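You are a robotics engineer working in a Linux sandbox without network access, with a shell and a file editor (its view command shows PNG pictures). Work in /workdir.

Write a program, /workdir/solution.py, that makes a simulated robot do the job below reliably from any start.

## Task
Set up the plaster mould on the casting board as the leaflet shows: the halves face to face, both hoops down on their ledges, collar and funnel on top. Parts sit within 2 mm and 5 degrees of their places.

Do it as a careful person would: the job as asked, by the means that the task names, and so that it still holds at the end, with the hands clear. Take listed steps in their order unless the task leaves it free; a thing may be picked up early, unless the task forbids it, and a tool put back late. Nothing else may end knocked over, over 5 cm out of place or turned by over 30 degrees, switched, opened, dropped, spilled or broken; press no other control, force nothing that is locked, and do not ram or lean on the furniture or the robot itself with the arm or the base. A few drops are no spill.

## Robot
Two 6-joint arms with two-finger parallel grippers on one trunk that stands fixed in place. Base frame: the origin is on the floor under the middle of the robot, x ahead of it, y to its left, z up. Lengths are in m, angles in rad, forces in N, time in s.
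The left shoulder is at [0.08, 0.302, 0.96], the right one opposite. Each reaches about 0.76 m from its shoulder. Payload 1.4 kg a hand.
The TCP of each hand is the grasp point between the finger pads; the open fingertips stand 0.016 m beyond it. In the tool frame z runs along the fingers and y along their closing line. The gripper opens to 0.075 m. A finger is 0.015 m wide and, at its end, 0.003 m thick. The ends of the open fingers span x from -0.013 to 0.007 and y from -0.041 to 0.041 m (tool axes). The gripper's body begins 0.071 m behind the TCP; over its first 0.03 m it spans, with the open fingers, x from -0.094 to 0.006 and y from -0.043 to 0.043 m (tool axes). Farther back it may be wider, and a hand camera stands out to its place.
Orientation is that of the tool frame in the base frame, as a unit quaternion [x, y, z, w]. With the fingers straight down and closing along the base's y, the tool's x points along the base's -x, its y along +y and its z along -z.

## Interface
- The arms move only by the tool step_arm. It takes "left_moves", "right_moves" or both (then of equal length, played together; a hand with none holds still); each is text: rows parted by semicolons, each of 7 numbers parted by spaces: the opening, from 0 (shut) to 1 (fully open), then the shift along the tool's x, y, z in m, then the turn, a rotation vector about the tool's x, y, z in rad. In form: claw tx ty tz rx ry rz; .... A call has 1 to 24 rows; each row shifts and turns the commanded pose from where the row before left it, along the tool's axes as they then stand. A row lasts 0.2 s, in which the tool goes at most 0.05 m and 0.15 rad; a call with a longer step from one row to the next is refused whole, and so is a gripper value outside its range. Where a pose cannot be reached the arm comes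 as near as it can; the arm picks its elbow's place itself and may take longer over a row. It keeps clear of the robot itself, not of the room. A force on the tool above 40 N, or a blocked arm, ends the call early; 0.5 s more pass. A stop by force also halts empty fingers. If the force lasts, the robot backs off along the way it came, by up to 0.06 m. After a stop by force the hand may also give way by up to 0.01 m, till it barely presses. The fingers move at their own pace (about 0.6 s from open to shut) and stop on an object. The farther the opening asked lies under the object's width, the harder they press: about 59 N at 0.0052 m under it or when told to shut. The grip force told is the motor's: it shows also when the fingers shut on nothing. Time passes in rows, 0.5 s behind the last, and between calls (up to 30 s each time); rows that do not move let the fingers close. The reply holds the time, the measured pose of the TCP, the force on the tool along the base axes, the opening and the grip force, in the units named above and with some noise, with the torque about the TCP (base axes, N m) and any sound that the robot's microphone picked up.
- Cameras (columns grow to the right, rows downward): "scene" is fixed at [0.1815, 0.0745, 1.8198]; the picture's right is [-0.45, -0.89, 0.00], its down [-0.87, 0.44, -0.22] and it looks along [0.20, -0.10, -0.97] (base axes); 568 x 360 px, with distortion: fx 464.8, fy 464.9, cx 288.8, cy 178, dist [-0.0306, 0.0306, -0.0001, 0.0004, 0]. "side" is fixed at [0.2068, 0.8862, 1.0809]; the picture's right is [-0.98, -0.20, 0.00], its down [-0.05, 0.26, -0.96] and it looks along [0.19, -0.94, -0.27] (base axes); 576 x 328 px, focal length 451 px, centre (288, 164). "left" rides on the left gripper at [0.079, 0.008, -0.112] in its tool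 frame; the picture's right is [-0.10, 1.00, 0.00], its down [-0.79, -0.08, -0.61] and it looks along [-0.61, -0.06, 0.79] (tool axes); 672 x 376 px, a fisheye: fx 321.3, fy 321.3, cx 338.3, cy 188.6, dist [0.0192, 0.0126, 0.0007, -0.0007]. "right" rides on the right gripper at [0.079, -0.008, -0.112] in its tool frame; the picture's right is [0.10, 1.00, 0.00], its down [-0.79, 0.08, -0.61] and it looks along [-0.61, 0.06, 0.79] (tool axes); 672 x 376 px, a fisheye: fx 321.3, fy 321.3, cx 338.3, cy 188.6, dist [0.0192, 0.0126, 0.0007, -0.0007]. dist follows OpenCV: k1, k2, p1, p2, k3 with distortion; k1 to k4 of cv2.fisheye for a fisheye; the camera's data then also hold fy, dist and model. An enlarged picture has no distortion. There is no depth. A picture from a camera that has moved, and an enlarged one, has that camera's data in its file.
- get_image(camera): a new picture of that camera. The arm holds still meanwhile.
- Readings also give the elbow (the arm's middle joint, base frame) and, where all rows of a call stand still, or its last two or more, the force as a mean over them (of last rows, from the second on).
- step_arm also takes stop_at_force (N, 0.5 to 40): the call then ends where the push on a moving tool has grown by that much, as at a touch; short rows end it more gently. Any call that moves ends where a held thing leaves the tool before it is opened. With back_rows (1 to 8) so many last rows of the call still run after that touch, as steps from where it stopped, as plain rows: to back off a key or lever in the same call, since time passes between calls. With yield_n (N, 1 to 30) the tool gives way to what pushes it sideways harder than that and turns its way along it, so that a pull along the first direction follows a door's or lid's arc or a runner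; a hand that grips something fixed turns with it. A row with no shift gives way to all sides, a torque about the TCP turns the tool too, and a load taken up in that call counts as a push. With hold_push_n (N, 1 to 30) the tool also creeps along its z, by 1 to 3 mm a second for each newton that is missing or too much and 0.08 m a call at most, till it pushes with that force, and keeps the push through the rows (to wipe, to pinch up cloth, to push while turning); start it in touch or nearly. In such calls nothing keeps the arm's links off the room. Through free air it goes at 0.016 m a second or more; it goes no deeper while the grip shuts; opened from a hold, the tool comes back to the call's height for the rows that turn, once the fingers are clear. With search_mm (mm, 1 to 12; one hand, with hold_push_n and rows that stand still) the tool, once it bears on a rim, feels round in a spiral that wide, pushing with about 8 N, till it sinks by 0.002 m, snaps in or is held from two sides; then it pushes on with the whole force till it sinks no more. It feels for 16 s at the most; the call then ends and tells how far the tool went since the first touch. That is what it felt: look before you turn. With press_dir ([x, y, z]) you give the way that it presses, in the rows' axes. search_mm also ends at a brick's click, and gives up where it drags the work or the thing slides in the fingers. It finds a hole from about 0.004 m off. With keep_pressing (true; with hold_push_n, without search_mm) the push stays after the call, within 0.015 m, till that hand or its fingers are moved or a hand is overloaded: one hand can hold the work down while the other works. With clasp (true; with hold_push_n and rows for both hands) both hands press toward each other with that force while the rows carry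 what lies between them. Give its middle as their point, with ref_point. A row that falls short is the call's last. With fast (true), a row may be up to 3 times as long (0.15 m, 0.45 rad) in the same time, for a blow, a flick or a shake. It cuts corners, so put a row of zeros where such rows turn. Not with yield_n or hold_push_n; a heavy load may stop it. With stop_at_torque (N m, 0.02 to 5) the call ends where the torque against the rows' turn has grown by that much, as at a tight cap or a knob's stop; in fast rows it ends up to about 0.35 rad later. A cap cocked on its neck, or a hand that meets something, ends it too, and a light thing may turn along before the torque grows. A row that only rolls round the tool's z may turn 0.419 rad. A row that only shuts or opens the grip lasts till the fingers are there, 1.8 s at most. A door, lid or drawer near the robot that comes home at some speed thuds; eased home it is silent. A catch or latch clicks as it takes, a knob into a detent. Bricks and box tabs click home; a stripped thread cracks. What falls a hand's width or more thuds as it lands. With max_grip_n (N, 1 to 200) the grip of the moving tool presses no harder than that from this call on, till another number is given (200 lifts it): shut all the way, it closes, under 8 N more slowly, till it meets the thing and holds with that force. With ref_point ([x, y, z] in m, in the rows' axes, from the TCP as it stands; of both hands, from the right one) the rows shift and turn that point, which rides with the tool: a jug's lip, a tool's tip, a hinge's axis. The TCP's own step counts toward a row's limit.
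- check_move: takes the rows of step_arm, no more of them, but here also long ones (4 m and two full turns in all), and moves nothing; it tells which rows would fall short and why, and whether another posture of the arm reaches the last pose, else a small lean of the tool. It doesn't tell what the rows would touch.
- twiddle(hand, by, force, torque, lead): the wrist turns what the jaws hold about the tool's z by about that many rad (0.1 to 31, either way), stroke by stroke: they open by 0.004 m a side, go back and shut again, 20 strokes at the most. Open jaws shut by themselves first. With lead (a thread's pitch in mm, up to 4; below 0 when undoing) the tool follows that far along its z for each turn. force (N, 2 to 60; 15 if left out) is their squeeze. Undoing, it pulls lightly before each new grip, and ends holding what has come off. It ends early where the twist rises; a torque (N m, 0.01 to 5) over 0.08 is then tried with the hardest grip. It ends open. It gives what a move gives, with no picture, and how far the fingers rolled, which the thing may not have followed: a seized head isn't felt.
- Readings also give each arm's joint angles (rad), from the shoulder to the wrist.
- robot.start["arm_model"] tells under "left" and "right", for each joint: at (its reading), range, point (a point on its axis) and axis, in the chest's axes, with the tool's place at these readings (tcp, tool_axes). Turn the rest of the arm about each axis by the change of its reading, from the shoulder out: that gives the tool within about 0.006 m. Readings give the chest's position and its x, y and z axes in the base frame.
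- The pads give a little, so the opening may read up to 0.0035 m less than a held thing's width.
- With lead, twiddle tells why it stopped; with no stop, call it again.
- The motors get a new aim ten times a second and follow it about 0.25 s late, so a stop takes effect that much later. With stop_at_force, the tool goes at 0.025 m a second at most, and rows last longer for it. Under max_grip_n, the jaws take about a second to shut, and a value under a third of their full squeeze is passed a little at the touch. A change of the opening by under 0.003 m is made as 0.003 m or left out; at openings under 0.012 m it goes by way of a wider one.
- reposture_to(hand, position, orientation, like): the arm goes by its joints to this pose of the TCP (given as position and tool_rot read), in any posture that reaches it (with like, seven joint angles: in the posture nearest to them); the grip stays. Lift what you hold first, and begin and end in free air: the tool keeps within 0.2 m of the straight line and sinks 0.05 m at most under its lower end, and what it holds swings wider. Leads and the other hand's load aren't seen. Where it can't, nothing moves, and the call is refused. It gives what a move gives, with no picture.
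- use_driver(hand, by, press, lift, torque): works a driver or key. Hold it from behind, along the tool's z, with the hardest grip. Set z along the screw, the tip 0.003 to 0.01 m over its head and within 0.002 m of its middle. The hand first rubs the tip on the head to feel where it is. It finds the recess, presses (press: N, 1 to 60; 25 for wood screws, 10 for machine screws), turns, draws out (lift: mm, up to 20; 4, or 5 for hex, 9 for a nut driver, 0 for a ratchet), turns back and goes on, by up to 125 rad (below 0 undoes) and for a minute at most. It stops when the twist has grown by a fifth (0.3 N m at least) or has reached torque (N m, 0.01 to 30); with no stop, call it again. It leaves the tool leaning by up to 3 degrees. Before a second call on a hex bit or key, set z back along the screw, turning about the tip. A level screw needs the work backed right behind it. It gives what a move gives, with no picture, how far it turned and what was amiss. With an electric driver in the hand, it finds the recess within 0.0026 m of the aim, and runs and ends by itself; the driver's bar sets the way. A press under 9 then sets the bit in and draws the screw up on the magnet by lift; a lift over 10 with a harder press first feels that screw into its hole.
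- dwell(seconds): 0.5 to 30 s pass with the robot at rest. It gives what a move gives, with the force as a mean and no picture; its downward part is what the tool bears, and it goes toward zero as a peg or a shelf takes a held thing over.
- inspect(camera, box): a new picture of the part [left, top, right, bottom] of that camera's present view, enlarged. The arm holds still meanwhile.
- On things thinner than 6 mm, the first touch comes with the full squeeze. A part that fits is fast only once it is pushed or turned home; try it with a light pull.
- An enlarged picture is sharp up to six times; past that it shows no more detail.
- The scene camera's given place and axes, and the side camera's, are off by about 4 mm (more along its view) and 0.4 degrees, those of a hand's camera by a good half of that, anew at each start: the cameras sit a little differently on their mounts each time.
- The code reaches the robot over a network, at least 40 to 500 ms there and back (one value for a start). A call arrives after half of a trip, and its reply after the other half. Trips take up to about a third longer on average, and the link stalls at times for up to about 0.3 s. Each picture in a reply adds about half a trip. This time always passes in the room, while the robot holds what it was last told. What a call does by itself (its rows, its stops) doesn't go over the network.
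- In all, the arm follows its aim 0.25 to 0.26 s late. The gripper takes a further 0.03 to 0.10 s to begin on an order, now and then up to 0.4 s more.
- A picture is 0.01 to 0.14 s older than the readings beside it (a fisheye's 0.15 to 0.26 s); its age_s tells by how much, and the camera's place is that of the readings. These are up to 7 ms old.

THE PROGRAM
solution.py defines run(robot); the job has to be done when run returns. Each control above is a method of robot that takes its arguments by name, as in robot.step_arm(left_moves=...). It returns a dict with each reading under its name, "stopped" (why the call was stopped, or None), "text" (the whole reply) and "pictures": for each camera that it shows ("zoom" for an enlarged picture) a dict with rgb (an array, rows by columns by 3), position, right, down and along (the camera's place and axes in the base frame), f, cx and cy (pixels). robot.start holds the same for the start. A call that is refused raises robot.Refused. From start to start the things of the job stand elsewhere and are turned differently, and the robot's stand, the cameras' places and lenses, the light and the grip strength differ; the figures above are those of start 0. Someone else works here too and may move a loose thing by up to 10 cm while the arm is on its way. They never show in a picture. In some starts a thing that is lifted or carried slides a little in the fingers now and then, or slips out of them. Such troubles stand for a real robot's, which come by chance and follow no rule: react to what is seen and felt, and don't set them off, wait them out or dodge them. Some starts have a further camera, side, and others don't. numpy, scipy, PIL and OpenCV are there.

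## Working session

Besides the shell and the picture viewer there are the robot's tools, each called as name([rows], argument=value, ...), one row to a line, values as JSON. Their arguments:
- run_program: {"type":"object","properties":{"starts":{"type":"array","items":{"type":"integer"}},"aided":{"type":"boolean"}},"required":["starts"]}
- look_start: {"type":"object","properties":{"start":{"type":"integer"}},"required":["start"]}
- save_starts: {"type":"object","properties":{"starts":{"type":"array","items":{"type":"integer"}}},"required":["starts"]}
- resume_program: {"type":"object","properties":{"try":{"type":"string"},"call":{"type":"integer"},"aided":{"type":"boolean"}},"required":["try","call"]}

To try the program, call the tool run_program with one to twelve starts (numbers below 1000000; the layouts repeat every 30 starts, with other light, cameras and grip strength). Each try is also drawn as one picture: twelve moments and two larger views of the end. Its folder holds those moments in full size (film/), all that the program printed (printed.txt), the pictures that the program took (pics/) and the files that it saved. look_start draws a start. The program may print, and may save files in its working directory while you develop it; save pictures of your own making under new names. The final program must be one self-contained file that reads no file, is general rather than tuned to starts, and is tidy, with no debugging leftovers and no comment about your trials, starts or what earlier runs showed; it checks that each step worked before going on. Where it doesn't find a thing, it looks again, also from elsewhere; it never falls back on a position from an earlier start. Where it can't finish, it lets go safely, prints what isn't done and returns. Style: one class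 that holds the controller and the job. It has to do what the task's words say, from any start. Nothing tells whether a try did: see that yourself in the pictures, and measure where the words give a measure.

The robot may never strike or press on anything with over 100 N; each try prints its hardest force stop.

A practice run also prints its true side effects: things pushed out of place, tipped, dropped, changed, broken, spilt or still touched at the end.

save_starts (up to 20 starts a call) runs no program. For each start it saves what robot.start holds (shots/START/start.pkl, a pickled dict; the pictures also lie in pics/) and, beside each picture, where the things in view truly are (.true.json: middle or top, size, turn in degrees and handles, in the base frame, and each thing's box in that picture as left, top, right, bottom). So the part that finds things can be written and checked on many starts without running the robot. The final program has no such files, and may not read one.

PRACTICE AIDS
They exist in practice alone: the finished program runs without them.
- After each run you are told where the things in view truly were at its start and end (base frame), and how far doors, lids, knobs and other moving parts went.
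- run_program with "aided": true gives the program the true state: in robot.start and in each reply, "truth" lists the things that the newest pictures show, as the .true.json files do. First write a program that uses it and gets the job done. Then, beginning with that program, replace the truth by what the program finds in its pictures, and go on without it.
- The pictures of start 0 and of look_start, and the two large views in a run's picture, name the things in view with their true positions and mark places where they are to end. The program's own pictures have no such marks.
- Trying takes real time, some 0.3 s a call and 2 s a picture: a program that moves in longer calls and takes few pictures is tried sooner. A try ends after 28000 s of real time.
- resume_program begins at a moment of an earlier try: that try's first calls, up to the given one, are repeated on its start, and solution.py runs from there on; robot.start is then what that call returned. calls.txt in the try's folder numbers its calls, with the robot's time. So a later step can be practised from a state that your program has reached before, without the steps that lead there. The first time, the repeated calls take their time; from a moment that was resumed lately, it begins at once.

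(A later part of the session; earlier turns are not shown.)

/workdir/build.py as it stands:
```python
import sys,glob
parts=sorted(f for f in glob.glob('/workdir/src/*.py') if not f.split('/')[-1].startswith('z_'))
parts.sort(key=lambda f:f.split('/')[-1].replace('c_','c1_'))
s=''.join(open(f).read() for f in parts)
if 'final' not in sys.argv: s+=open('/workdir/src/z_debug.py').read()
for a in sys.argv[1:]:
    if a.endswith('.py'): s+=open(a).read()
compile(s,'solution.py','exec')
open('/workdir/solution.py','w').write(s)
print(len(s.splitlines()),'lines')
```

```bash
cd /workdir && cat src/i_plan.py
```

```text
    # ------------------------------------------------------------ planning

    def placed(self, kind):
        return [thing.pose for thing in self.things if thing.placed and thing.kind == kind]

    def seats(self, kind):
        """The free poses in which a part may sit on what is set up so far, drawn halfway to the board's middle."""
        if kind == "foot":
            support = self.board.pose
        elif kind in ("half", "funnel"):
            support, = self.placed("foot" if kind == "half" else "collar")
        else:
            first, second = self.placed("half")
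            support = nudged(first, gap(first, second @ pose(axes=turn(2, np.pi))) / 2)
        support = shifted(support, (self.board.pose - support)[:3, 3] * [0.5, 0.5, 0])
        count = 24 if kind == "funnel" else 2
        seats = support @ pose(axes=turn(2, np.arange(count) * 2 * np.pi / count)) @ pose(KIT[kind].seat)
        return np.array([seat for seat in seats if all(size(gap(seat, taken)[:3]) > 20 * MM for taken in self.placed(kind))])

    def reach_costs(self, arm, tools, rise):
        """How awkward it is to hold the tool at these poses and above them; infinite where it can't be done."""
        low, high = (self.joints_for(arm, shifted(tools, height * UP)) for height in (0, rise))
        margin = np.minimum(self.margin(arm, low), self.margin(arm, high)) - min(2 * self.doubt(arm), 0.03)
        lean, stretch = np.arcsin(-tools[..., 2, 0]), 1 / np.maximum(np.sin(low[..., 2] - 0.24), 0.1) ** 2 - 1
        costs = (0.07 / np.maximum(margin, 0.03)) ** 2 + ((lean - 10 * DEG) / (30 * DEG)) ** 2 + 0.3 * stretch
        return np.where(margin > (0.0 if arm.thing else 0.03), costs, np.inf)

    def with_crowding(self, costs, arm, thing, tools, grips, rise, beside=(), most=400):
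        """Adds to the lowest costs (a column a grip) that of the crowding round the hand on its way down to these poses."""
        chosen = np.unravel_index(np.argsort(costs, axis=None)[:min(np.isfinite(costs).sum(), most)], costs.shape)
        out, grips, bodies = np.full(costs.shape, np.inf), some(grips, chosen[-1]), self.surroundings(thing) + [TRUNK]
        if len(chosen[0]):
            sweep = pose(np.outer(np.linspace(0, rise, 4), UP)) @ tools[chosen][:, None]
            opened, shut = (carry(sweep, hand_points(width)[:, None]) for width in (grips.opening, grips.width))
            near = [body for body in bodies if among(body, self.stack() + [self.holder])] + list(beside) + [TABLE_LEVEL]
            tight = np.minimum(*(clearance(points, HAND.radii, near, 5 * MM).min(1) for points in (opened, shut)))
            loose = clearance(opened, HAND.radii, [body for body in bodies if not among(body, near)], 25 * MM).min(1)
            crowding = (8 * MM / np.maximum(loose, 2 * MM)) ** 2 + (1.5 * MM / np.maximum(tight, MM)) ** 2
            slack = 1.5 * MM * bool(arm.thing)
            out[chosen] = np.where((tight > 1.5 * MM - slack) & (loose > 3 * MM - slack), costs[chosen] + crowding, np.inf)
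        return out

    def hold_costs(self, arm, thing, tools, grips, rise, extra, **options):
        return self.with_crowding(extra + self.reach_costs(arm, tools, rise), arm, thing, tools, grips, rise, **options)

    def seat_costs(self, arm, thing, grips, extra):
        """For each seat of a part and each grip, the cost of setting it there; a first half must leave room for the second."""
        kit, seats = KIT[thing.kind], self.seats(thing.kind)
        costs = self.hold_costs(arm, thing, seats[:, None] @ grips.holding, grips, kit.rise, extra)
        for i, seat in enumerate(seats if thing.kind == "half" and len(seats) == 2 else ()):
            first, tools = [Record(shape=thing.shape, pose=seat)], seats[1 - i] @ kit.grips.holding
            costs[i] += min([30] + [self.hold_costs(a, thing, tools, kit.grips, kit.rise, kit.grips.cost, beside=first, most=100).min()
                                    for a in self.arms])
        return costs

    def free_spots(self, thing):
        """Poses on the table with room all round for a part."""
        places = np.mgrid[0.2:0.6:0.025, -0.45:0.55:0.025, TABLE:TABLE + 1].reshape(3, -1).T
        on_top = clearance((places[:, None] + circle(0, 0, 0.06, -0.01, 8))[..., None, :], 0, [self.table]).max(1) < 0
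        yaws = np.arange(0, KIT[thing.kind].period - DEG, 15 * DEG)
        spots = pose(places[on_top, None], turn(2, yaws)).reshape(-1, 4, 4)
        outline = thing.shape.points[thing.shape.points[:, 2] < 22 * MM][::12]
        return spots[clearance(carry(spots, outline), 0, self.surroundings(thing)) > 22 * MM]

    def plan_relay(self, thing, takes, onward=True):
        """A place on the table to leave a part, if so wanted such that it can be taken from there to its seat.

        takes lists the ways to get it there: an arm, grips and what each grip has cost so far.
        """
        grips, spots = KIT[thing.kind].grips, self.free_spots(thing)
        stages = [[(arm, held, held.holding, costs) for arm, held, costs in takes]]
        if onward:
            stages.append([(arm, grips, grips.taking, self.seat_costs(arm, thing, grips, grips.cost).min(0)) for arm in self.arms])

        def rough(arm, _, frames, costs):
            usable = np.argsort(costs)[:np.isfinite(costs).sum()]
            usable = usable[::len(usable) // 40 + 1]
            return (self.reach_costs(arm, spots[:, None] @ frames[usable], HOVER) + costs[usable]).min(1, initial=np.inf)

        def exact(spot, ways):
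            options = [(arm, held, self.hold_costs(arm, thing, spot @ frames, held, HOVER, costs, most=100)) for arm, held, frames, costs in ways]
            arm, held, costs = min(options, key=lambda option: option[2].min())
            return Record(arm=arm, thing=thing, grip=some(held, costs.argmin()), cost=costs.min(), spot=spot)

        way = 4 * np.linalg.norm(spots[:, :3, 3] - thing.pose[:3, 3], axis=1)
        totals = way + sum(np.min([rough(*option) for option in ways], axis=0) for ways in stages)
        plans = []
        for i in np.argsort(totals)[:min(np.isfinite(totals).sum(), 300):3]:
            legs = [exact(spots[i], ways) for ways in stages]
            legs[0].cost = RELAY_COST + way[i] + sum(leg.cost for leg in legs)
            plans += legs[:int(np.isfinite(legs[0].cost))]
            if len(plans) == 5:
                break
        return min(plans, key=lambda plan: plan.cost, default=None)

    def plan_pick(self, kind):
        """Which part of a kind to take, with which arm and how: straight to its seat if possible, else by way of the table."""
        grips, plans = KIT[kind].grips, []
        things = [t for t in self.things if t.kind == kind and not t.placed and t.pose is not None]
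        if not things or self.board.pose is None:
            raise RuntimeError(f"the {kind if not things else 'board'} can't be found")
        things = [t for t in things if t.mounted] or things
        for thing, arm in product(things, self.arms):
            tools = thing.pose @ grips.taking
            costs = self.seat_costs(arm, thing, grips, grips.cost + self.reach_costs(arm, tools, HOVER)).min(0)
            costs = self.with_crowding(costs, arm, thing, tools, grips, HOVER)
            plans.append(Record(arm=arm, thing=thing, grip=some(grips, costs.argmin()), cost=costs.min(), spot=None))
        for thing in things if kind != "funnel" and min(plan.cost for plan in plans) > 1.5 * RELAY_COST else ():
            takes = [(arm, grips, self.hold_costs(arm, thing, thing.pose @ grips.taking, grips, HOVER, grips.cost)) for arm in self.arms]
            plans += filter(None, [self.plan_relay(thing, takes)])
        best = min(plans, key=lambda plan: plan.cost)
        if not np.isfinite(best.cost):
            raise RuntimeError(f"no arm can bring the {kind} to its seat")
        return best
```

```bash
cd /workdir && cat src/j_job.py src/z_debug.py
```

```text
    # ------------------------------------------------------------ the job

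    def approach(self, arm, target, subject):
        """Goes to a pose that depends on what is seen, by way of a look from higher up while the arm is little known."""
        centres, radii = self.spheres(arm)
        for _ in range(3):
            goal = hover = self.joints_for(arm, target())
            needed, bodies = min(2.5 * self.doubt(arm), 60 * MM), self.obstacles(arm)
            for height in (0.03, 0.06, 0.09, 0.12):
                if needed < 8 * MM or clearance(carry(self.tool(arm, hover), centres), radii, bodies, 0.1) > needed:
                    break
                hover = displaced(arm.hand, goal, height * UP)
            if self.margin(arm, goal) < 0:
                raise RuntimeError(f"the {arm.hand} arm can't reach the {subject.kind}")
            self.travel(arm, hover)
            self.sight(arm, subject)
            if hover is goal:
                break

    def lower(self, arm, above, start, end, free=True):
        """Goes down in short steps, each aimed anew; False if something holds the tool up."""
        for height in np.linspace(start, end, int((start - end) / (7 * MM)) + 2)[1:]:
            self.glide(arm, above(height), 3.5 * MM, free)
            if not free and self.offset(arm, above(height))[2] < -6 * MM:
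                return False
        return True

    def pick(self, arm, thing, grip):
        self.park(self.arms[arm is self.arms[0]])
        arm.opening, arm.grip = grip.opening, grip
        lift = max(KIT[thing.kind].rise * thing.mounted, 32 * MM + KIT[thing.kind].rest)

        def above(height):
            return shifted(thing.pose @ grip.taking, height * UP)

        self.approach(arm, lambda: above(HOVER), thing)
        self.settle(arm, above(HOVER), 5 * MM, 1)
        self.glide(arm, above(24 * MM))
        self.sight(arm, thing)
        self.settle(arm, above(24 * MM), 2.5 * MM, 2)
        self.lower(arm, above, 24 * MM, MM / 2)
        self.sight(arm, thing)
        self.settle(arm, above(MM / 2), 1.2 * MM, free=False)
        if self.miss(arm, above(0)) > 4 * MM:
            raise RuntimeError(f"the fingers didn't get down round the {thing.kind}")
        self.work_jaws(arm, 0.0)
        if not self.holds(arm):
            self.lose(thing)
            raise RuntimeError(f"the fingers didn't close on the {thing.kind}")
        thing.arm, thing.mounted, arm.thing = arm, False, thing
        in_hand = between_pads(inverse(self.tool(arm)) @ thing.pose, grip.holding)
        self.put(thing, self.tool(arm) @ in_hand, in_pads(MM, DEG) + in_air(0.5 * MM, 0.8 * DEG))
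        self.rise(arm, lift, 6 * MM)
        self.look(arm)

    def let_go(self, arm, rise):
        """Opens the fingers and draws the hand up, clear of the part."""
        thing = arm.thing
        thing.arm = arm.thing = None
        self.put(thing, thing.pose, in_air(1.5 * MM, 1.5 * DEG))
        self.work_jaws(arm, arm.grip.opening)
        self.rise(arm, rise)

    def set_down(self, arm, spot):
        thing = arm.thing

        def above(height):
            return shifted(spot, height * UP) @ inverse(thing.in_hand)

        self.travel(arm, self.joints_for(arm, above(28 * MM)))
        self.look(arm)
        self.lower(arm, above, 28 * MM, 4 * MM)
        self.glide(arm, above(-3 * MM), 2.5 * MM, free=False)
        self.let_go(arm, HOVER)
        thing.relayed = False
        self.put(thing, levelled(thing.pose, TABLE), on_table(2 * MM, 2 * DEG))
        self.sight(arm, thing)

    def check_seat(self, arm, thing):
        """Looks whether a part that was let go over the stack has gone home."""
        def nearest_seat():
            return min(self.seats(thing.kind), key=lambda seat: size(gap(seat, thing.pose) * MISS_WEIGHTS))

        released = thing.pose
        self.put(thing, nearest_seat(), in_air(MM, DEG))
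        self.loosen(self.stack(), on_table(0.7 * MM, 0.5 * DEG))
        view = self.look(arm)
        self.identify(view, arm, thing, [nearest_seat(), released], in_air(1.2 * MM, 1.2 * DEG))
        if thing.support < SEEN:
            self.lose(thing)
            raise RuntimeError(f"the {thing.kind} doesn't show on the mould")
        seat = nearest_seat()
        off = gap(np.eye(4), inverse(seat) @ thing.pose)
        if size(off[:2]) > min(1.4 + 0.3 * thing.alarms, 2) * MM or abs(off[2]) > 1.8 * MM or size(off[3:5]) > 3 * DEG:
            thing.alarms += 1
            raise RuntimeError(f"the {thing.kind} didn't go home")
        self.put(thing, levelled(thing.pose, seat[2, 3]), on_table(0.3 * MM, 0.3 * DEG))
        thing.placed = True

    def place(self, arm, index):
        """Lines the held part up over a seat, lowers it home and lets go; a second half comes in from the side."""
        thing, kit = arm.thing, KIT[arm.thing.kind]
        slant, ready = 0.25 * bool(self.placed(thing.kind)), kit.entry + 4 * MM

        def above(height):
            return self.seats(thing.kind)[index] @ pose([slant * height, 0, height]) @ inverse(thing.in_hand)

        def line_up(height, within, looks):
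            for _ in range(looks):
                self.sight(arm, self.board)
                if self.miss(arm, above(height)) < within:
                    break
                self.settle(arm, above(height), 0.7 * within)

        self.approach(arm, lambda: above(kit.rise), self.board)
        self.settle(arm, above(kit.rise), 2 * MM, 2)
        self.lower(arm, above, kit.rise, ready)
        line_up(ready, MM, 3)
        down = self.lower(arm, above, ready, 1.5 * MM, False)
        self.loosen(self.stack(), on_table(0.7 * MM, 0.5 * DEG))
        if down:
            line_up(1.5 * MM, 0.8 * MM, 2)
        off = self.offset(arm, above(0))
        if size(off[:2]) > 2.5 * MM or off[2] < -4.5 * MM or size(off[3:5]) > 4 * DEG:
            raise RuntimeError(f"the {thing.kind} caught on its way down")
        thing.mounted = True
        self.let_go(arm, max(kit.rise, 35 * MM))
        self.check_seat(arm, thing)

    def deliver(self, arm, due):
        """Takes the held part to its seat, or else to a place on the table from which it can be taken anew."""
        thing = arm.thing
        grip = some(Record(**{**vars(arm.grip), "holding": inverse(thing.in_hand)}), None)
        wanted = thing.kind == due and self.board.pose is not None
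        costs = self.seat_costs(arm, thing, grip, 0.0)[:, 0] if wanted else np.array([np.inf])
        if np.isfinite(costs.min()) and not thing.relayed:
            return self.place(arm, int(costs.argmin()))
        takes = [(arm, grip, np.zeros(1))]
        plan = wanted and self.plan_relay(thing, takes) or self.plan_relay(thing, takes, onward=False)
        if not plan:
            raise RuntimeError(f"there is no room to set the {thing.kind} down")
        self.set_down(arm, plan.spot)

    def undone(self):
        return [kind for i, kind in enumerate(STEPS) if len(self.placed(kind)) <= STEPS[:i].count(kind)]

    def advance(self):
        """Does the next thing that is due."""
        if not self.surveyed or self.lost():
            self.survey()
        for arm in self.arms:
            if arm.thing:
                return self.deliver(arm, self.undone()[0])
        plan = self.plan_pick(self.undone()[0])
        plan.thing.relayed = plan.spot is not None
        self.pick(plan.arm, plan.thing, plan.grip)

    def draw_back(self):
        """Frees each hand from wherever a step broke off."""
        for arm in self.arms:
            thing = arm.thing
            if thing and not self.holds(arm):
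                thing.arm = arm.thing = None
                self.lose(thing)
            if arm.grip and not arm.parked:
                if not arm.thing:
                    self.work_jaws(arm, arm.grip.opening)
                self.rise(arm, np.clip(TABLE + 0.2 - self.tool(arm)[2, 3], 5 * MM, 60 * MM))

    def attempt(self, step, *arguments):
        try:
            step(*arguments)
        except RuntimeError as trouble:
            print(f"Trouble: {trouble}.")
            return False
        return True

    def run(self):
        setbacks = 0
        for _ in range(MOST_MOVES):
            if not self.undone() or setbacks > MOST_SETBACKS:
                break
            if not self.attempt(self.advance):
                setbacks += 1
                self.attempt(self.draw_back)
        for arm in self.arms:
            if arm.thing and not self.attempt(self.deliver, arm, None):
                self.attempt(self.draw_back)
            self.attempt(self.park, arm)
        print("Not set up: " + ", ".join(self.undone()) + "." if self.undone() else "The mould is set up.")


def run(robot):
    MouldJob(robot).run()


import pickle, time, traceback
np.set_printoptions(suppress=True, linewidth=200, precision=2)
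UN = np.array([MM] * 3 + [DEG] * 3)
SAVE = True
LOG = open('log.txt', 'w')


class Debug(MouldJob):
    shots = 0
    lags = []
    drawn = []

    def say(self, *a):
        print(f"[{self.reply['t']:6.1f}]", *a, flush=True, file=LOG)

    def picture(self, camera, region):
        self.shots += 1
        self.drawn = []
        return super().picture(camera, region)

    def play(self, arm, aims):
        try:
            super().play(arm, aims)
        finally:
            for l in self.reply["text"].split("\n"):
                if not l.startswith(("t:", "left_", "right_", "chest", "left joints allow", "right joints allow")) and l.strip():
                    self.say("   >>", l[:200])

    def drive(self, arm, path, free=True):
        before, dr, start = arm.read.copy(), arm.drag.copy(), self.joints(arm)
        super().drive(arm, path, free)
        self.lags.append(dict(hand=arm.hand, before=before, start=start, path=np.array(path), aim=arm.aim.copy(), read=arm.read.copy(), drag=dr,
                              free=free, held=arm.thing and arm.thing.kind, now=self.joints(arm), t=self.reply['t']))

    def settle(self, arm, goal, *a, **k):
        n, m = len(self.lags), self.miss(arm, goal)
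        super().settle(arm, goal, *a, **k)
        self.say(f"  settle {m/MM:.1f} -> {self.miss(arm, goal)/MM:.1f} in {len(self.lags)-n}", self.offset(arm, goal) / UN)

    def lower(self, arm, above, start, end, free=True):
        n, glide, log = len(self.lags), self.glide, []

        def spy(arm, goal, *a):
            glide(arm, goal, *a)
            log.append("(%.1f %.1f %.1f)" % tuple(self.offset(arm, goal)[:3] / MM))
        self.glide = spy
        try:
            r = super().lower(arm, above, start, end, free)
        finally:
            del self.glide
            self.say(f"  lower {start/MM:.0f}->{end/MM:.0f}", " ".join(log), (self.offset(arm, above(end)) / UN)[3:], "j3 %.2f" % arm.read[2])
        return r

    def match(self, view, arm, subjects):
        r = super().match(view, arm, subjects)
        r.held = bool(subjects) and subjects[0].arm is not None
        return r

    def absorb(self, r):
        self.drawn.append(r.edges)
        super().absorb(r)

    def dump(self, v, arm, tag=""):
        im = np.ascontiguousarray(v.rgb[:, :, ::-1].astype(np.uint8))
        for e in self.drawn:
            for u, ok, o in zip(e.pixels, e.found, e.outline):
                cv2.circle(im, tuple(np.round(u * 8).astype(int)), 9, ((0, 200, 0) if o else (255, 120, 0)) if ok else ((0, 0, 255) if o else (255, 0, 255)), -1, cv2.LINE_AA, 3)
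        cv2.imwrite(f"o{self.shots:03d}{tag}.jpg", im)

    def look(self, arm):
        t0, c0 = self.tool(arm), time.time()
        h0 = arm.thing and arm.thing.in_hand
        state = SAVE and pickle.dumps(dict(arm=arm.hand, arms=self.arms, things=self.things, covariance=self.covariance, table=self.table, easel=self.easel, clutter=self.clutter))
        v = self.last_view = super().look(arm)
        self.say(f"  look#{self.shots} {time.time()-c0:.1f}s tool", gap(t0, self.tool(arm)) / UN, f"doubt {self.doubt(arm)/MM:.1f}",
                 " ".join(f"{t.kind}{'*' * bool(t.arm)}:{t.count}/{t.support:.2f}" for t in self.things if t.pose is not None and t.count >= 15),
                 *(["slid", gap(h0, arm.thing.in_hand) / UN] if arm.thing else []))
        self.dump(v, arm)
        if SAVE:
            import zlib
            open(f"s{self.shots:03d}.pkz", "wb").write(zlib.compress(state, 1))
        return v

    def identify(self, view, arm, thing, guesses, spread):
        super().identify(view, arm, thing, guesses, spread)
        self.say(f"  identify {thing.kind} {thing.count}/{thing.support:.2f} from first guess", gap(np.eye(4), inverse(guesses[0]) @ thing.pose) / UN)
        self.dump(view, arm, "i")

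    def survey(self):
        super().survey()
        self.say("SURVEY", self.shots, "easel", self.easel and (self.easel.pose[:2, 3].round(3), round(heading(self.easel.pose) / DEG)), "clutter", [c.shape.middle[:2].round(2).tolist() for c in self.clutter])
        self.say("   ", "; ".join(f"{t.kind} " + ("LOST" if t.pose is None else f"{t.pose[0,3]:.3f} {t.pose[1,3]:.3f} {heading(t.pose)/DEG:.0f}") for t in self.things))

    def adopt(self, group, frame, doubt):
        if self.surveyed:
            self.say("  adopt", group[0].thing.kind, frame[:2, 3].round(3).tolist(), round(heading(frame) / DEG))
        super().adopt(group, frame, doubt)

    def plan_pick(self, kind):
        t = time.time()
        p = super().plan_pick(kind)
        T = p.thing.pose @ p.grip.taking
        self.say(f"PLAN {p.thing.kind} {p.arm.hand} cost {p.cost:.1f} lean {np.arcsin(-T[2,0])/DEG:.0f} width {p.grip.width/MM:.0f} grip", p.grip.taking[:3, 3] / MM, "spot", None if p.spot is None else (p.spot[:2, 3], round(heading(p.spot) / DEG)), f"{time.time()-t:.1f}s")
        return p

    def pick(self, arm, thing, grip):
        super().pick(arm, thing, grip)
        self.say(f" picked width {arm.width/MM:.1f} force {self.reply[arm.hand + '_grip_force']} in-hand off", gap(inverse(grip.holding), thing.in_hand) / UN)

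    def place(self, arm, index):
        self.say(" PLACE", arm.thing.kind, index)
        super().place(arm, index)

    def set_down(self, arm, spot):
        self.say(" SET DOWN", arm.thing.kind, spot[:2, 3].round(3).tolist(), round(heading(spot) / DEG))
        super().set_down(arm, spot)

    def check_seat(self, arm, thing):
        seat = min(self.seats(thing.kind), key=lambda seat: size(gap(seat, thing.pose) * MISS_WEIGHTS))
        self.say("  released at", gap(np.eye(4), inverse(seat) @ thing.pose) / UN)
        super().check_seat(arm, thing)
        self.say(" SEATED", thing.kind)

    def attempt(self, step, *arguments):
        def spy(*a):
            try:
                step(*a)
            except RuntimeError as e:
                self.say("TROUBLE", e)
                raise
        ok = super().attempt(spy, *arguments)
        if not ok:
            self.say("  ^^^ widths", [a.width for a in self.arms], "tool", [self.tool(a)[:3, 3].round(3).tolist() for a in self.arms])
        return ok


def run(robot):
    job = Debug(robot)
    try:
        job.run()
    except Exception:
        print(traceback.format_exc())
    for arm in job.arms:
        job.say(arm.hand, "offsets", arm.model[OFFSETS] / DEG, "base", arm.model[BASE] / UN, "mount", arm.model[MOUNT] / UN, "drag", arm.drag)
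    pickle.dump(job.lags, open("lags.pkl", "wb"))
```

```bash
cd /workdir && cat src/c_vision.py src/d_shapes.py
```

```text
# ---------------------------------------------------------------- solids and rays

def ring(x0, x1, y0, y1, z, corner=0.0):
    """A level rectangle in mm, counter-clockwise, with its corners cut off if asked."""
    if corner:
        c = corner
        points = [(x0 + c, y0), (x1 - c, y0), (x1, y0 + c), (x1, y1 - c),
                  (x1 - c, y1), (x0 + c, y1), (x0, y1 - c), (x0, y0 + c)]
    else:
        points = [(x0, y0), (x1, y0), (x1, y1), (x0, y1)]
    return np.array([(x, y, z) for x, y in points], float)


def circle(x, y, radius, z, sides=12):
    angles = np.arange(sides) * 2 * np.pi / sides
    return np.c_[x + radius * np.cos(angles), y + radius * np.sin(angles), np.full(sides, z)]


def solid(paint, *rings, edged=True):
    """The convex solid lofted through some rings (mm)."""
    rings = np.array(rings) * MM
    onward = np.roll(rings, -1, axis=1)
    middle = rings.mean((0, 1))
    normals = np.r_[np.cross(onward[:-1] - rings[1:], onward[1:] - rings[:-1]).reshape(-1, 3),
                    np.cross(rings[[0, -1]], onward[[0, -1]]).sum(1)]
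    anchors = np.r_[rings[:-1].reshape(-1, 3), rings[[0, -1], 0]]
    normals *= np.sign(((anchors - middle) * normals).sum(1))[:, None] / np.linalg.norm(normals, axis=1)[:, None]
    corners = rings.reshape(-1, 3)
    edges = np.r_[np.stack([rings, onward], 2).reshape(-1, 2, 3), np.stack([rings[:-1], rings[1:]], 2).reshape(-1, 2, 3)]
    return Record(paint=PAINTS.index(paint), normals=normals, offsets=(corners @ normals.T).max(0), corners=corners,
                  edges=edges if edged else edges[:0], middle=middle, radius=np.linalg.norm(corners - middle, axis=1).max())


def box(paint, x0, x1, y0, y1, z0, z1, bevel=0.0, edged=True):
    if not bevel:
        return solid(paint, ring(x0, x1, y0, y1, z0), ring(x0, x1, y0, y1, z1), edged=edged)
    b = bevel
    return solid(paint, ring(x0, x1, y0, y1, z0, b), ring(x0, x1, y0, y1, z1 - b, b),
                 ring(x0 + b, x1 - b, y0 + b, y1 - b, z1, b / 5), edged=edged)


def shape(solids):
    """Solids with points strung along their edges."""
    points, tangents = [np.zeros((0, 3))], [np.zeros((0, 3))]
    for a, b in np.concatenate([s.edges for s in solids]):
        count = int(size(b - a) / EDGE_SPACING + 0.3)
        points.append(a + np.outer((np.arange(count) + 0.5) / max(count, 1), b - a))
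        tangents.append(np.tile((b - a) / max(size(b - a), 1e-9), (count, 1)))
    points, tangents = np.concatenate(points), np.concatenate(tangents)
    corners = np.concatenate([s.corners for s in solids])
    low, high = corners.min(0), corners.max(0)
    return Record(solids=solids, points=points, tangents=tangents, corners=corners,
                  low=low, high=high, middle=(low + high) / 2, radius=size(high - low) / 2)


def untraced(form):
    return Record(**{**vars(form), "points": form.points[:0], "tangents": form.tangents[:0]})


def cast(bodies, origin, rays):
    """For each unit ray from the origin: the distance, body (-1: none), paint and normal of the first face it hits."""
    reach, owner = np.full(len(rays), np.inf), np.full(len(rays), -1)
    paint, facing = np.full(len(rays), PAINTS.index("unknown")), np.tile(UP, (len(rays), 1))
    for index, body in enumerate(bodies):
        axes = body.pose[:3, :3]
        start, local = (origin - body.pose[:3, 3]) @ axes, rays @ axes
        for part in body.shape.solids:
            toward = part.middle - start
            near = np.flatnonzero(toward @ toward - np.maximum(local @ toward, 0) ** 2 < part.radius ** 2)
            if not len(near):
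                continue
            rate = local[near] @ part.normals.T + 1e-12
            along = (part.offsets - part.normals @ start) / rate
            entering = np.where(rate < 0, along, -np.inf)
            face, enter = entering.argmax(1), entering.max(1)
            hit = (enter > 0) & (enter < np.where(rate > 0, along, np.inf).min(1)) & (enter < reach[near])
            near = near[hit]
            reach[near], owner[near], paint[near] = enter[hit], index, part.paint
            facing[near] = part.normals[face[hit]] @ axes.T
    return reach, owner, paint, facing


# ---------------------------------------------------------------- pictures

def tones(rgb):
    """Brightness, red against blue and green against both, on a log scale: shading changes only the first."""
    r, g, b = np.moveaxis(np.log(np.asarray(rgb, np.float32) + 12), -1, 0)
    return np.stack([(r + g + b) / 3, r - b, g - (r + b) / 2], -1)


def make_view(picture):
    rgb = np.ascontiguousarray(picture["rgb"])
    axes = Rotation.from_matrix(np.array([picture["right"], picture["down"], picture["along"]]).T).as_matrix()
    return Record(rgb=rgb.astype(np.float32), tones=tones(cv2.GaussianBlur(rgb.astype(np.float32), (0, 0), 0.7)),
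                  pose=pose(picture["position"], axes), f=float(picture["f"]),
                  centre=np.array([picture["cx"], picture["cy"]]) - 0.5, extent=np.array(rgb.shape[1::-1]))


def project(view, points):
    local = (points - view.pose[:3, 3]) @ view.pose[:3, :3]
    depth = np.maximum(local[..., 2], 1e-3)
    return view.centre + view.f * local[..., :2] / depth[..., None], depth


def rays_through(view, pixels):
    rays = np.c_[(pixels - view.centre) / view.f, np.ones(len(pixels))] @ view.pose[:3, :3].T
    return rays / np.linalg.norm(rays, axis=1)[:, None]


def within(view, pixels, border=0):
    return ((pixels >= border) & (pixels <= view.extent - 1 - border)).all(-1)


def sample(image, pixels):
    pixels = pixels.astype(np.float32)
    return cv2.remap(image, pixels[..., 0], pixels[..., 1], cv2.INTER_LINEAR, borderMode=cv2.BORDER_REPLICATE)


def expected_edges(view, bodies, wanted, pitch=4.0):
    """The points where the wanted bodies should show an edge, and the change of tone expected across each."""
    eye = view.pose[:3, 3]
    points, tangents, owner = [], [], []
    for index in wanted:
        body = bodies[index]
        distance = size(carry(body.pose, body.shape.middle[None])[0] - eye)
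        every = max(1, int(round(pitch * distance / view.f / EDGE_SPACING)))
        points.append(carry(body.pose, body.shape.points[::every]))
        tangents.append(body.shape.tangents[::every] @ body.pose[:3, :3].T)
        owner.append(np.full(len(points[-1]), index))
    points, tangents, owner = np.concatenate(points), np.concatenate(tangents), np.concatenate(owner)
    pixels, depth = project(view, points)
    along = project(view, points + tangents * 0.1 * MM)[0] - pixels
    length = np.linalg.norm(along, axis=1)
    kept = np.flatnonzero(within(view, pixels, 5) & (depth > 0.03) & (length > 0.25 * view.f * 0.1 * MM / depth))
    distance = np.linalg.norm(points[kept] - eye, axis=1)
    kept = kept[cast(bodies, eye, (points[kept] - eye) / distance[:, None])[0] > distance - 0.15 * MM]
    points, owner, pixels = points[kept], owner[kept], pixels[kept]
    normal = np.c_[-along[kept, 1], along[kept, 0]] / length[kept, None]
    offsets = np.array([-3.5, -1.6, -0.05, 0.05, 1.6, 3.5])
    rays = rays_through(view, (pixels + offsets[:, None, None] * normal).reshape(-1, 2))
    _, hit, paint, facing = (a.reshape(6, len(points), *a.shape[1:]) for a in cast(bodies, eye, rays))
    rise = facing[4, :, 2] - facing[1, :, 2]
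    outline = (paint[2] != paint[3]) & (paint[1] == paint[2]) & (paint[3] == paint[4])
    crease = ((paint[1:5] == paint[2]).all(0) & (np.abs(rise) > 0.6) & (np.abs(facing[3, :, 2] - facing[2, :, 2]) > 0.6)
              & np.isin(paint[2], CREASED))
    change = np.where(outline[:, None], PAINT_TONES[paint[4]] - PAINT_TONES[paint[1]], np.outer(np.sign(rise), [CREASE_STEP, 0, 0]))
    probe = change / TONE_SPREAD ** 2
    probe /= np.maximum((probe * change).sum(1), 1e-9)[:, None]
    distinct = np.linalg.norm(change / TONE_SPREAD, axis=1) > 1.2
    kept = ((outline & distinct) | crease) & (paint != PAINTS.index("unknown")).all(0) & (hit[2:4] == owner).any(0)
    return Record(points=points[kept], owner=owner[kept], pixels=pixels[kept], normal=normal[kept],
                  probe=probe[kept], outline=outline[kept])


def find_edges(view, edges, radius):
    """Searches across each expected edge; adds the offsets and strengths of the best few matches."""
    steps = np.arange(-radius - 3, radius + 4.0)
    sideways = edges.normal[:, ::-1] * [1, -1]
    lines = edges.pixels[:, None] + steps[:, None] * edges.normal[:, None]
    strips = [lines + side * sideways[:, None] for side in (-1.3, 0, 1.3)]
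    level = (sum(sample(view.tones, s) for s in strips) * edges.probe[:, None]).sum(2) / 3
    slope, jump = level[:, 4:-2] - level[:, 2:-4], level[:, 5:-1] - level[:, 1:-5]
    peak = (slope >= level[:, 3:-3] - level[:, 1:-5]) & (slope > level[:, 5:-1] - level[:, 3:-3])
    strength = np.where(peak & within(view, lines[:, 3:-3], 2), np.clip(np.minimum(jump, 2 * slope), 0, 1), 0)
    best = np.argsort(-strength * (1 - 0.3 * np.abs(steps[3:-3]) / radius), axis=1)[:, :4]
    rows = np.arange(len(best))[:, None]
    colours = sum(sample(view.rgb, s) for s in strips)[rows[..., None], best[..., None] + np.arange(7)]
    contrast = colours[:, :, 5] - colours[:, :, 1]
    share = ((colours - colours[:, :, 1:2]) * contrast[:, :, None]).sum(3) / ((contrast ** 2).sum(2)[..., None] + 1e-6)
    edges.offsets = steps[best + 3] + np.clip(1.5 - share[..., 2:5].sum(2), -1, 1)
    edges.strengths = np.where(strength[rows, best] > 0.22, strength[rows, best], 0)


def coarse_shift(view, edges, radius):
    """Some of the expected edges, and their pixels after the turn, scaling and shift that best lays them on those seen."""
    shrink = max(2.0, radius / 14)
    small = cv2.resize(view.tones, None, fx=1 / shrink, fy=1 / shrink, interpolation=cv2.INTER_AREA)
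    small = cv2.GaussianBlur(small, (0, 0), 0.8)
    slopes = np.concatenate([cv2.Sobel(small, cv2.CV_32F, 1, 0), cv2.Sobel(small, cv2.CV_32F, 0, 1)], 2) * 0.36
    reach = int(np.ceil(radius / shrink))
    pad = 3 * reach + 20
    slopes = np.pad(slopes, ((pad, pad), (pad, pad), (0, 0)))
    windows = np.lib.stride_tricks.sliding_window_view(slopes, (2 * reach + 1,) * 2, (0, 1))
    chosen = np.flatnonzero(edges.outline)
    chosen = chosen[::max(1, len(chosen) // 220)]
    weights = (edges.normal[chosen, :, None] * edges.probe[chosen, None]).reshape(-1, 6).astype(np.float32)
    middle = edges.pixels[chosen].mean(0)
    best, goal = -1.0, None
    for roll in np.arange(-(radius // 18), radius // 18 + 1) * 0.035:
        for scale in (1.0,) if radius < 30 else (0.95, 1.0, 1.05):
            moved = middle + scale * (edges.pixels[chosen] - middle) @ turn(2, roll)[:2, :2].T
            cells = np.round((moved + 0.5) / shrink - 0.5).astype(int) + pad - reach
            cells = np.clip(cells, 0, np.array(windows.shape[1::-1]) - 1)
            scores = np.clip(np.einsum("ncij,nc->nij", windows[cells[:, 1], cells[:, 0]], weights), 0, 0.7).mean(0)
            if scores.max() > best:
                row, column = np.unravel_index(scores.argmax(), scores.shape)
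                best, goal = scores.max(), moved + (np.array([column, row]) - reach) * shrink
    return chosen, goal


def levers(view, points, normal, pivot):
    """How far points move across their edges in the picture as their body is nudged about a pivot."""
    local = (points - view.pose[:3, 3]) @ view.pose[:3, :3]
    depth = local[:, 2:]
    push = np.c_[normal, -(normal * local[:, :2]).sum(1, keepdims=True) / depth] * view.f / depth @ view.pose[:3, :3].T
    return np.c_[push, np.cross(points - pivot, push)]


def pixel_spread(view, bodies, prior):
    """The largest standard deviation, in pixels, of the place of any edge in view, given the prior of a fit."""
    spread = 0.0
    for slot, body in enumerate(bodies, 1):
        points = carry(body.pose, body.shape.points[::20])
        pixels, depth = project(view, points)
        points = points[within(view, pixels) & (depth > 0.03)]
        own = np.r_[:6, 6 * slot:6 * slot + 6]
        for axis in np.eye(2) if len(points) else ():
            normal = np.tile(axis, (len(points), 1))
            rows = np.c_[-levers(view, points, normal, view.pose[:3, 3]), levers(view, points, normal, body.pose[:3, 3])]
            spread = max(spread, np.sqrt(((rows @ prior[np.ix_(own, own)]) * rows).sum(1).mean()))
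    return spread


def share_found(found, pushes):
    """The share of a body's edges that was found; less if those that would show a shift in some direction are missing."""
    share, pushes = found.sum() / (len(found) + 3), pushes / np.linalg.norm(pushes, axis=1)[:, None]
    seen, expected = pushes[found].T @ pushes[found] + 5 * share * np.eye(3), pushes.T @ pushes + 5 * np.eye(3)
    return min(share, 1.7 * np.linalg.eigvals(np.linalg.solve(expected, seen)).real.min())


def fit(view, bodies, free, prior, radii, coarse=0):
    """Nudges the camera and the free bodies until their edges lie on those in the picture.

    prior is the joint covariance of the nudges of the camera and of each free body; radii are the successive search
    distances in pixels, and coarse that of a first wide search. The result holds the new poses, the share of each
    body's edges that was found, and the terms (pull, firmness) of a Kalman update in those nudges.
    """
    view, bodies = Record(**vars(view)), [Record(shape=b.shape, pose=b.pose) for b in bodies]
    movers = [view] + [bodies[i] for i in free]
    before = [mover.pose for mover in movers]
    result = Record(nudges=np.zeros(len(prior)), pull=np.zeros(len(prior)), firmness=np.zeros(prior.shape))

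    def attach(edges):
        edges.slot = np.argmax(edges.owner[:, None] == np.array(free), axis=1) + 1
        frames = inverse(np.array([mover.pose for mover in movers]))[edges.slot]
        edges.local = carry(frames, edges.points[:, None])[:, 0]

    def linearise(edges, normal):
        frames = np.array([mover.pose for mover in movers])[edges.slot]
        points, rows = carry(frames, edges.local[:, None])[:, 0], np.zeros((len(normal), len(movers), 6))
        rows[:, 0] = -levers(view, points, normal, view.pose[:3, 3])
        rows[np.arange(len(rows)), edges.slot] = levers(view, points, normal, frames[:, :3, 3])
        return project(view, points)[0], rows.reshape(len(rows), -1)

    def solve(rows, misses, weights):
        information = rows.T @ (rows * weights[:, None])
        damping = inverse(np.eye(len(prior)) + information @ prior)
        result.pull = damping @ (rows.T @ (weights * misses) + information @ result.nudges)
        result.firmness, result.nudges = damping @ information, prior @ result.pull
        for mover, frame, step in zip(movers, before, result.nudges.reshape(-1, 6)):
            mover.pose = nudged(frame, step)

    edges = expected_edges(view, bodies, free)
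    if coarse and edges.outline.sum() > 15:
        chosen, goal = coarse_shift(view, edges, coarse)
        edges = Record(points=edges.points[chosen], owner=edges.owner[chosen])
        attach(edges)
        for _ in range(3):
            (pixels, across), (_, down) = (linearise(edges, np.tile(axis, (len(goal), 1))) for axis in np.eye(2))
            solve(np.r_[across, down], (goal - pixels).T.ravel(), np.full(2 * len(goal), 1 / 900))
    for number, radius in enumerate(radii):
        if number or coarse:
            edges = expected_edges(view, bodies, free)
        edges.found = np.zeros(len(edges.points), bool)
        if not len(edges.points):
            break
        find_edges(view, edges, radius)
        attach(edges)
        for slack in np.geomspace(radius * 0.7, max(0.8, radius * 0.2), 6):
            pixels, rows = linearise(edges, edges.normal)
            misses = edges.offsets - ((pixels - edges.pixels) * edges.normal).sum(1)[:, None]
            belief = edges.strengths / (1 + (misses / slack) ** 2) ** 2
            pick = (np.arange(len(belief)), belief.argmax(1))
            solve(rows, misses[pick], belief[pick] * np.where(edges.outline, 1, 0.4) / (2 + slack ** 2))
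            edges.found = (np.abs(misses[pick]) < 1.3) & (edges.strengths[pick] > 0)
    counted, creases = ([(edges.owner == i) & kind for i in free] for kind in (edges.outline | edges.found, ~edges.outline))
    pushes = levers(view, edges.points, edges.normal, UP)[:, :3]
    result.edges, result.eye, result.poses = edges, view.pose, [mover.pose for mover in movers[1:]]
    result.counts = np.array([own.sum() for own in counted])
    result.supports = np.array([share_found(edges.found[own], pushes[own]) for own in counted])
    result.creases = np.array([edges.found[own].sum() / (own.sum() + 10) for own in creases])
    return result


PAINT_TONES = tones(list(COLOURS.values()))


# ---------------------------------------------------------------- the kit (mm; origins at the middle of the underside)

def board_shape():
    solids = [box("board", -75, 75, -60, 60, 2.8, 20, 0.9)]
    for sx in (1, -1):
        for sy in (1, -1):
            for (x0, x1), (y0, y1) in (((49.3, 58), (12.5, 39)), ((30.5, 58), (30.3, 39))):
                solids.append(box("cleat", *sorted((sx * x0, sx * x1)), *sorted((sy * y0, sy * y1)), 19, 26, 0.35))
    return shape(solids)


def key(x, y, z):
    return solid("plaster", circle(x, y, 5, z), circle(x, y, 4.6, z + 2), circle(x, y, 2.6, z + 6))


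def half_shape():
    """The parting face looks along -x; the other three sides step in at two ledges."""
    def level(inset, z):
        return ring(-24, 24 - inset, inset - 29, 29 - inset, z)
    form = shape([solid("plaster", level(0, 0.4), level(0, 17.7)),
                  solid("plaster", level(3.1, 17.7), level(3.1, 50.4), level(4.7, 52)),
                  solid("plaster", level(6.1, 52), level(6.1, 78.4), level(7.7, 80)), key(4, 0, 80)])
    whole = (form.points[:, 0] > -23.9 * MM) | (np.abs(form.points[:, 1]) > 13 * MM)
    form.points, form.tangents = form.points[whole], form.tangents[whole]
    return form


def hoop_shape(paint, x, y, wall=2.85, top=13.8):
    form = shape([box(paint, -x, x, y - wall, y, 0.1, top), box(paint, -x, x, -y, wall - y, 0.1, top),
                  box(paint, x - wall, x, -y, y, 0.1, top), box(paint, -x, wall - x, -y, y, 0.1, top)])
    sharp = (np.abs(form.points[:, 0]) < (x - 1.5) * MM) | (np.abs(form.points[:, 1]) < (y - 1.5) * MM)
    form.points, form.tangents = form.points[sharp], form.tangents[sharp]
    return form


def funnel_shape():
    return shape([solid("yellow", circle(0, 0, 12.9, 14, 32), circle(0, 0, 25.7, 35.6, 32), circle(0, 0, 25.9, 48, 32)),
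                  solid("yellow", circle(0, 0, 6, 0, 16), circle(0, 0, 8, 14, 16))])


def easel_shape():
    x, y = EASEL_WIDTH / 2, EASEL_DEPTH
    return shape([solid("paper", ring(-x, x, 0, y + 5, 0), ring(-x, x, y, y + 5, EASEL_HEIGHT), edged=False)])


def trunk_shape():
    shoulders = [solid("unknown", circle(60, y, 55, 860), circle(60, y, 55, 1020), edged=False) for y in (-300, 300)]
    return shape([box("unknown", -80, 166, -438, 438, 800, 866, edged=False)] + shoulders)


SHAPES = {"board": board_shape(), "half": half_shape(), "funnel": funnel_shape(), "easel": easel_shape(), "trunk": trunk_shape(),
          "foot": shape([box("plaster", -48, 48, -29, 29, 1.7, 20)]
                        + [key(x, y, 20) for x in (-32, 32) for y in (-14, 14)]),
          "collar": shape([box("plaster", -42, 42, -23, 23, 0.7, 20)]),
          "blue": hoop_shape("blue", 48.5, 29.55), "red": hoop_shape("red", 45.5, 26.5),
          "hand": shape([box("unknown", -140, 115, -85, 85, -290, 20, edged=False)]),
          "holder": shape([solid("table", circle(0, 0, 42, 0), circle(0, 0, 42, 21), edged=False)])}
```

```bash
cd /workdir && ls runs/ | tail -20; ls runs/016* | head -40; cat lg.sh; cat ed.py; cat t_lags.py; cat t_lag.py
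```

```text
014_start35
014_start36
014_start37
014_start38
014_start39
014_start40
014_start41
015_start14
016_start42
016_start43
016_start44
016_start45
016_start46
016_start47
016_start48
016_start49
016_start50
016_start51
016_start52
016_start53
runs/016_start42:
calls.txt
film
film.png
lags.pkl
log.txt
o009.jpg
o010.jpg
o011.jpg
o012.jpg
o013.jpg
o014.jpg
o015.jpg
o016.jpg
o017.jpg
o018.jpg
o018i.jpg
o019.jpg
o020.jpg
o021.jpg
o022.jpg
o023.jpg
o024.jpg
o025.jpg
o026.jpg
o026i.jpg
o027.jpg
o028.jpg
o029.jpg
o030.jpg
o031.jpg
o032.jpg
o033.jpg
o034.jpg
o035.jpg
o036.jpg
o037.jpg
o038.jpg
o039.jpg
o040.jpg
#!/bin/bash
# lg.sh run pattern nth before after
f=runs/$1/log.txt; n=$(grep -n -E "$2" $f | sed -n "${3:-1}p" | cut -d: -f1); a=$((n-${4:-10})); [ $a -lt 1 ] && a=1
sed -n "$a,$((n+${5:-3}))p" $f | sed -E 's/ +/ /g; s/\[ /[/g; s/ \]/]/g' | cut -c1-${W:-210}
def sub(p,*pairs):
    p='/workdir/src/'+p if '/' not in p else p
    s=open(p).read()
    for a,b in pairs:
        assert a in s,(p,a)
        s=s.replace(a,b)
    open(p,'w').write(s)
def between(p,a,b,new):
    p='/workdir/src/'+p if '/' not in p else p
    s=open(p).read();i=s.index(a);j=s.index(b,i) if b else len(s)
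    open(p,'w').write(s[:i]+new+s[j:])
import sys,pickle,numpy as np
from solution import *
np.set_printoptions(suppress=True,precision=1,linewidth=200,floatmode='fixed')
lags=pickle.load(open('runs/'+sys.argv[1]+'/lags.pkl','rb'));a,b=map(float,sys.argv[2:4]);first=True
for l in lags:
    if a<=l['t']<=b:
        if first: print('joints',l['read'].round(2).tolist(),'drag',l['drag']);first=False
        print(f"{l['t']:.1f} want",(l['path'][-1]-l['start'])*1e3,'got',(l['now']-l['start'])*1e3,'aim-read',(l['aim']-l['read'])*1e3)
import sys,pickle,numpy as np
from solution import *
np.set_printoptions(suppress=True,precision=1,linewidth=200)
R=[]
for d in sys.argv[1:]:
    lags=pickle.load(open(d+'/lags.pkl','rb'));last={}
    for l in lags:
        want=l['path'][-1]-l['start'];got=l['now']-l['start'];h=l['hand']
        prev=last.get(h,np.zeros(6));way=np.sign(want)*(np.abs(want)>.5e-3)
        if len(l['path'])<=5 and l['free']:
            tq=jacobian(h,l['start'])[1]
            for j in range(6): R.append((j,want[j]*1e3,got[j]*1e3,prev[j],way[j],l['start'][2],abs(tq[j]),bool(l['held'])))
        if len(l['path'])>5:
            way=np.sign(l['path'][-1]-l['path'][-3])
        last[h]=np.where(way!=0,way,prev)
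R=np.array(R)
for j in range(6):
    r=R[R[:,0]==j]
    print('joint',j+1,'idle n',(r[:,4]==0).sum(),'drift',r[r[:,4]==0,2].std().round(1))
    for name,m in (('same',r[:,3]*r[:,4]>0),('rev ',r[:,3]*r[:,4]<0)):
        out=[]
        for lo,hi in ((.5,2),(2,5),(5,12),(12,60)):
            for sg in (1,-1):
                k=m&(np.abs(r[:,1])>lo)&(np.abs(r[:,1])<=hi)&(r[:,4]==sg);e=(r[k,2]-r[k,1])*r[k,4]
                out.append(f"{'+-'[sg<0]}{lo}-{hi}: "+(f'n{k.sum()} {e.mean():.1f}±{e.std():.1f}' if k.sum()>1 else '..'))
        print('   ',name,' | '.join(out))
```

```bash
cd /workdir && python3 build.py final && W=190 ./lg.sh 016_start46 "PLACE half" 1 12 32
```

```text
1623 lines
[61.3] SEATED foot
[61.3] PLAN half right cost 1.9 lean 18 width 46 grip [-0.53 -0. 73.61] spot None 0.8s
[75.6] look#18 1.5s tool [-6.82 -1.28 9.2 -1.17 -4.99 -1.83] doubt 1.8 board:106/0.94 foot:103/0.97 half:390/0.99 half:116/0.97 blue:103/0.96 red:68/0.93 collar:142/0.98 funnel:68/0.63
[77.7] look#19 1.2s tool [-0.65 -0.97 -2.44 -0.16 0.34 0.13] doubt 1.5 board:83/0.92 foot:105/0.94 half:405/0.99 half:43/0.93 blue:87/0.94 red:43/0.93 collar:141/0.97 funnel:61/0.62
[77.7] settle 0.2 -> 0.2 in 0 [0.16 0.11 -0.17 0.06 -0.07 -0.09]
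[79.8] look#20 1.2s tool [0.17 0.22 -0.12 -0.03 -0.07 0.02] doubt 1.4 board:73/0.89 foot:96/0.92 half:413/0.99 half:26/0.90 collar:256/0.99 funnel:57/0.62
[79.8] settle 0.5 -> 0.5 in 0 [0.44 -0.12 0.18 -0.01 -0.05 0.17]
[85.1] lower 24->0 (-0.2 -0.1 -0.3) (0.6 -0.2 0.7) (0.2 -0.1 -0.5) (-0.1 -0.2 0.2) [-0. -0.04 -0.01] j3 2.06
[85.1] look#21 2.0s tool [-0.2 0.2 0.06 0.01 -0.09 0.04] doubt 1.4 board:58/0.84 half:416/0.99 collar:225/0.97 funnel:61/0.56
[85.1] settle 0.3 -> 0.3 in 0 [0.09 -0.25 0.14 -0.01 0.04 -0.07]
[90.5] look#22 1.6s tool [0.34 -0.02 0.47 -0. -0.1 0.02] doubt 1.4 board:54/0.93 foot:71/0.91 half*:345/0.99 half:29/0.91 blue:19/0.86 collar:282/0.98 funnel:19/0.68 slid [-0.15 -0.01 -0.3 -
[90.5] picked width 45.8 force 34.5 in-hand off [-0.23 -0.01 -1.06 -0.09 0.01 -0.07]
[90.5] PLACE half 1
[98.2] look#23 1.0s tool [-7.79 4.22 1.08 0.76 -0.53 0.02] doubt 0.8 board:124/0.87 foot:86/0.96 half*:285/0.98 blue:161/0.98 red:262/0.95 funnel:52/0.87 slid [0.01 0.01 -0.21 -0.08 -0.08 -0
[101.2] settle 13.7 -> 1.7 in 2 [-0.42 -1.47 -1.47 -0.45 0.17 0.05]
[107.8] lower 40->10 (0.9 -0.1 -2.6) (1.4 1.2 3.9) (0.9 0.6 1.4) (1.0 0.1 -1.6) (0.5 0.1 -1.8) [-0. -0.09 0.11] j3 0.80
[107.8] look#24 1.5s tool [-0.51 -0.16 -0.21 -0.02 0. 0.01] doubt 0.5 board:277/0.97 foot:78/0.96 half*:279/0.99 blue:105/0.97 red:259/0.95 funnel:66/0.88 slid [-0.1 0.01 -0.18 -0.04 -0.16 -
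[111.7] settle 1.2 -> 2.8 in 3 [-2.13 -1.47 -2.86 0.04 0.25 0.]
[111.7] look#25 1.4s tool [-0.27 -0.04 0.06 0.01 0. 0.03] doubt 0.5 board:276/0.96 foot:83/0.97 half*:291/0.99 blue:105/0.97 red:259/0.97 funnel:59/0.89 slid [-0.03 0.01 -0.06 -0.02 -0.06 -0
[115.6] settle 2.6 -> 3.7 in 3 [-2.6 -2.27 -3.42 0.07 0.21 0.16]
[115.6] look#26 1.6s tool [-0.2 -0.33 -0.39 -0.06 0.04 -0.01] doubt 0.5 board:275/0.97 foot:85/0.97 half*:283/0.99 blue:106/0.97 red:259/0.98 funnel:58/0.85 slid [-0.08 0. -0.03 -0.01 -0.09 
[119.7] settle 3.3 -> 4.3 in 3 [-3.37 -2.3 -2.88 0.4 0.15 0.18]
[122.6] lower 10->2 (-3.7 -2.1 -2.7) (-4.4 -2.8 -4.5) [-0.59 1.03 0.08] j3 0.82
[122.6] look#27 1.2s tool [0.43 0.19 0.95 0.08 -0.13 -0.] doubt 0.5 board:300/0.95 foot:91/0.97 half*:279/0.99 blue:103/0.97 red:259/0.98 funnel:52/0.87 slid [0.08 0. -0.01 -0.01 0.05 -0.01]
[126.1] settle 6.3 -> 6.0 in 3 [-4.56 -3.02 -5.64 -0.61 1.01 -0.02]
[126.1] look#28 1.0s tool [0.13 -0.02 -0.05 0.01 -0.02 -0.04] doubt 0.4 board:300/0.96 foot:91/0.97 half*:281/0.99 blue:104/0.97 red:259/0.98 funnel:52/0.89 slid [-0. 0. -0.01 -0.01 -0. -0.0
[129.6] settle 6.1 -> 5.5 in 3 [-4.21 -2.71 -5.2 -0.51 0.91 0.03]
[129.6] TROUBLE the half caught on its way down
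[129.6] ^^^ widths [0.0747, 0.0458] tool [[0.235, 0.518, 1.069], [0.444, 0.023, 0.869]]
[132.1] PLACE half 1
[133.5] look#29 1.1s tool [-0.71 -0.51 -0.57 -0.14 0.14 0.11] doubt 0.5 board:277/0.97 foot:84/0.97 half*:269/0.99 half:15/0.50 blue:117/0.97 red:262/0.95 funnel:102/0.86 slid [0.04 -0.01 0.
[135.1] settle 8.9 -> 1.2 in 1 [-0.56 -0.43 2.5 0.15 -0.14 -0.01]
[141.5] lower 40->10 (1.2 1.1 -1.0) (0.5 0.4 -2.6) (0.1 0.0 0.3) (1.4 1.3 3.2) (0.7 0.9 1.5) [0.18 -0.2 0.02] j3 0.79
[141.5] look#30 1.1s tool [0.4 0.01 0.2 0.04 -0.07 -0.05] doubt 0.5 board:279/0.99 foot:65/0.96 half*:283/0.99 blue:99/0.97 red:259/0.97 funnel:63/0.86 slid [-0.12 0.01 -0.03 -0.01 -0.1 -0.0
[144.4] lower 10->2 (0.4 -0.5 -3.0) (-0.9 -0.5 -3.8) [-0.18 0.23 0.07] j3 0.81
[144.4] look#31 1.7s tool [-0.11 -0.1 -0.16 -0.02 0.03 -0.] doubt 0.5 board:277/0.99 foot:68/0.96 half*:286/0.99 blue:99/0.97 red:260/0.98 funnel:59/0.89 slid [-0.07 -0. -0. -0. -0.06 -0.]
[146.1] settle 1.8 -> 0.7 in 1 [-0.19 0.21 -1.35 0.17 -0.12 0.24]
[146.1] look#32 1.0s tool [0.02 0.05 0.11 0.02 -0.01 -0.01] doubt 0.4 board:278/0.98 foot:61/0.95 half*:285/0.99 blue:97/0.97 red:260/0.97 funnel:59/0.82 slid [-0.07 0. -0.04 -0.01 -0.08 -0.
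[150.0] released at [-0.23 0.11 3.02 0.15 -0.03 -0.26]
[150.0] look#33 1.5s tool [1.31 0.92 2.46 0.33 -0.43 -0.06] doubt 0.5 board:127/0.96 foot:35/0.92 half:336/0.99 blue:130/0.98 red:262/0.92 funnel:36/0.77
[150.0] identify half 336/0.99 from first guess [0.58 0.02 0.85 0.24 0.16 0.02]
[150.0] SEATED half
[150.0] PLAN half right cost 14.0 lean 24 width 46 grip [0.25 -0. 73.31] spot (array([0.35, -0.17]), -75) 1.0s
[156.7] look#34 1.3s tool [-1.02 -0.29 -2.45 -0.08 0.31 -0.01] doubt 1.2 half:394/0.99
[156.7] settle 3.4 -> 3.4 in 0 [3.18 0.97 1.22 0.1 -0.58 0.22]
```

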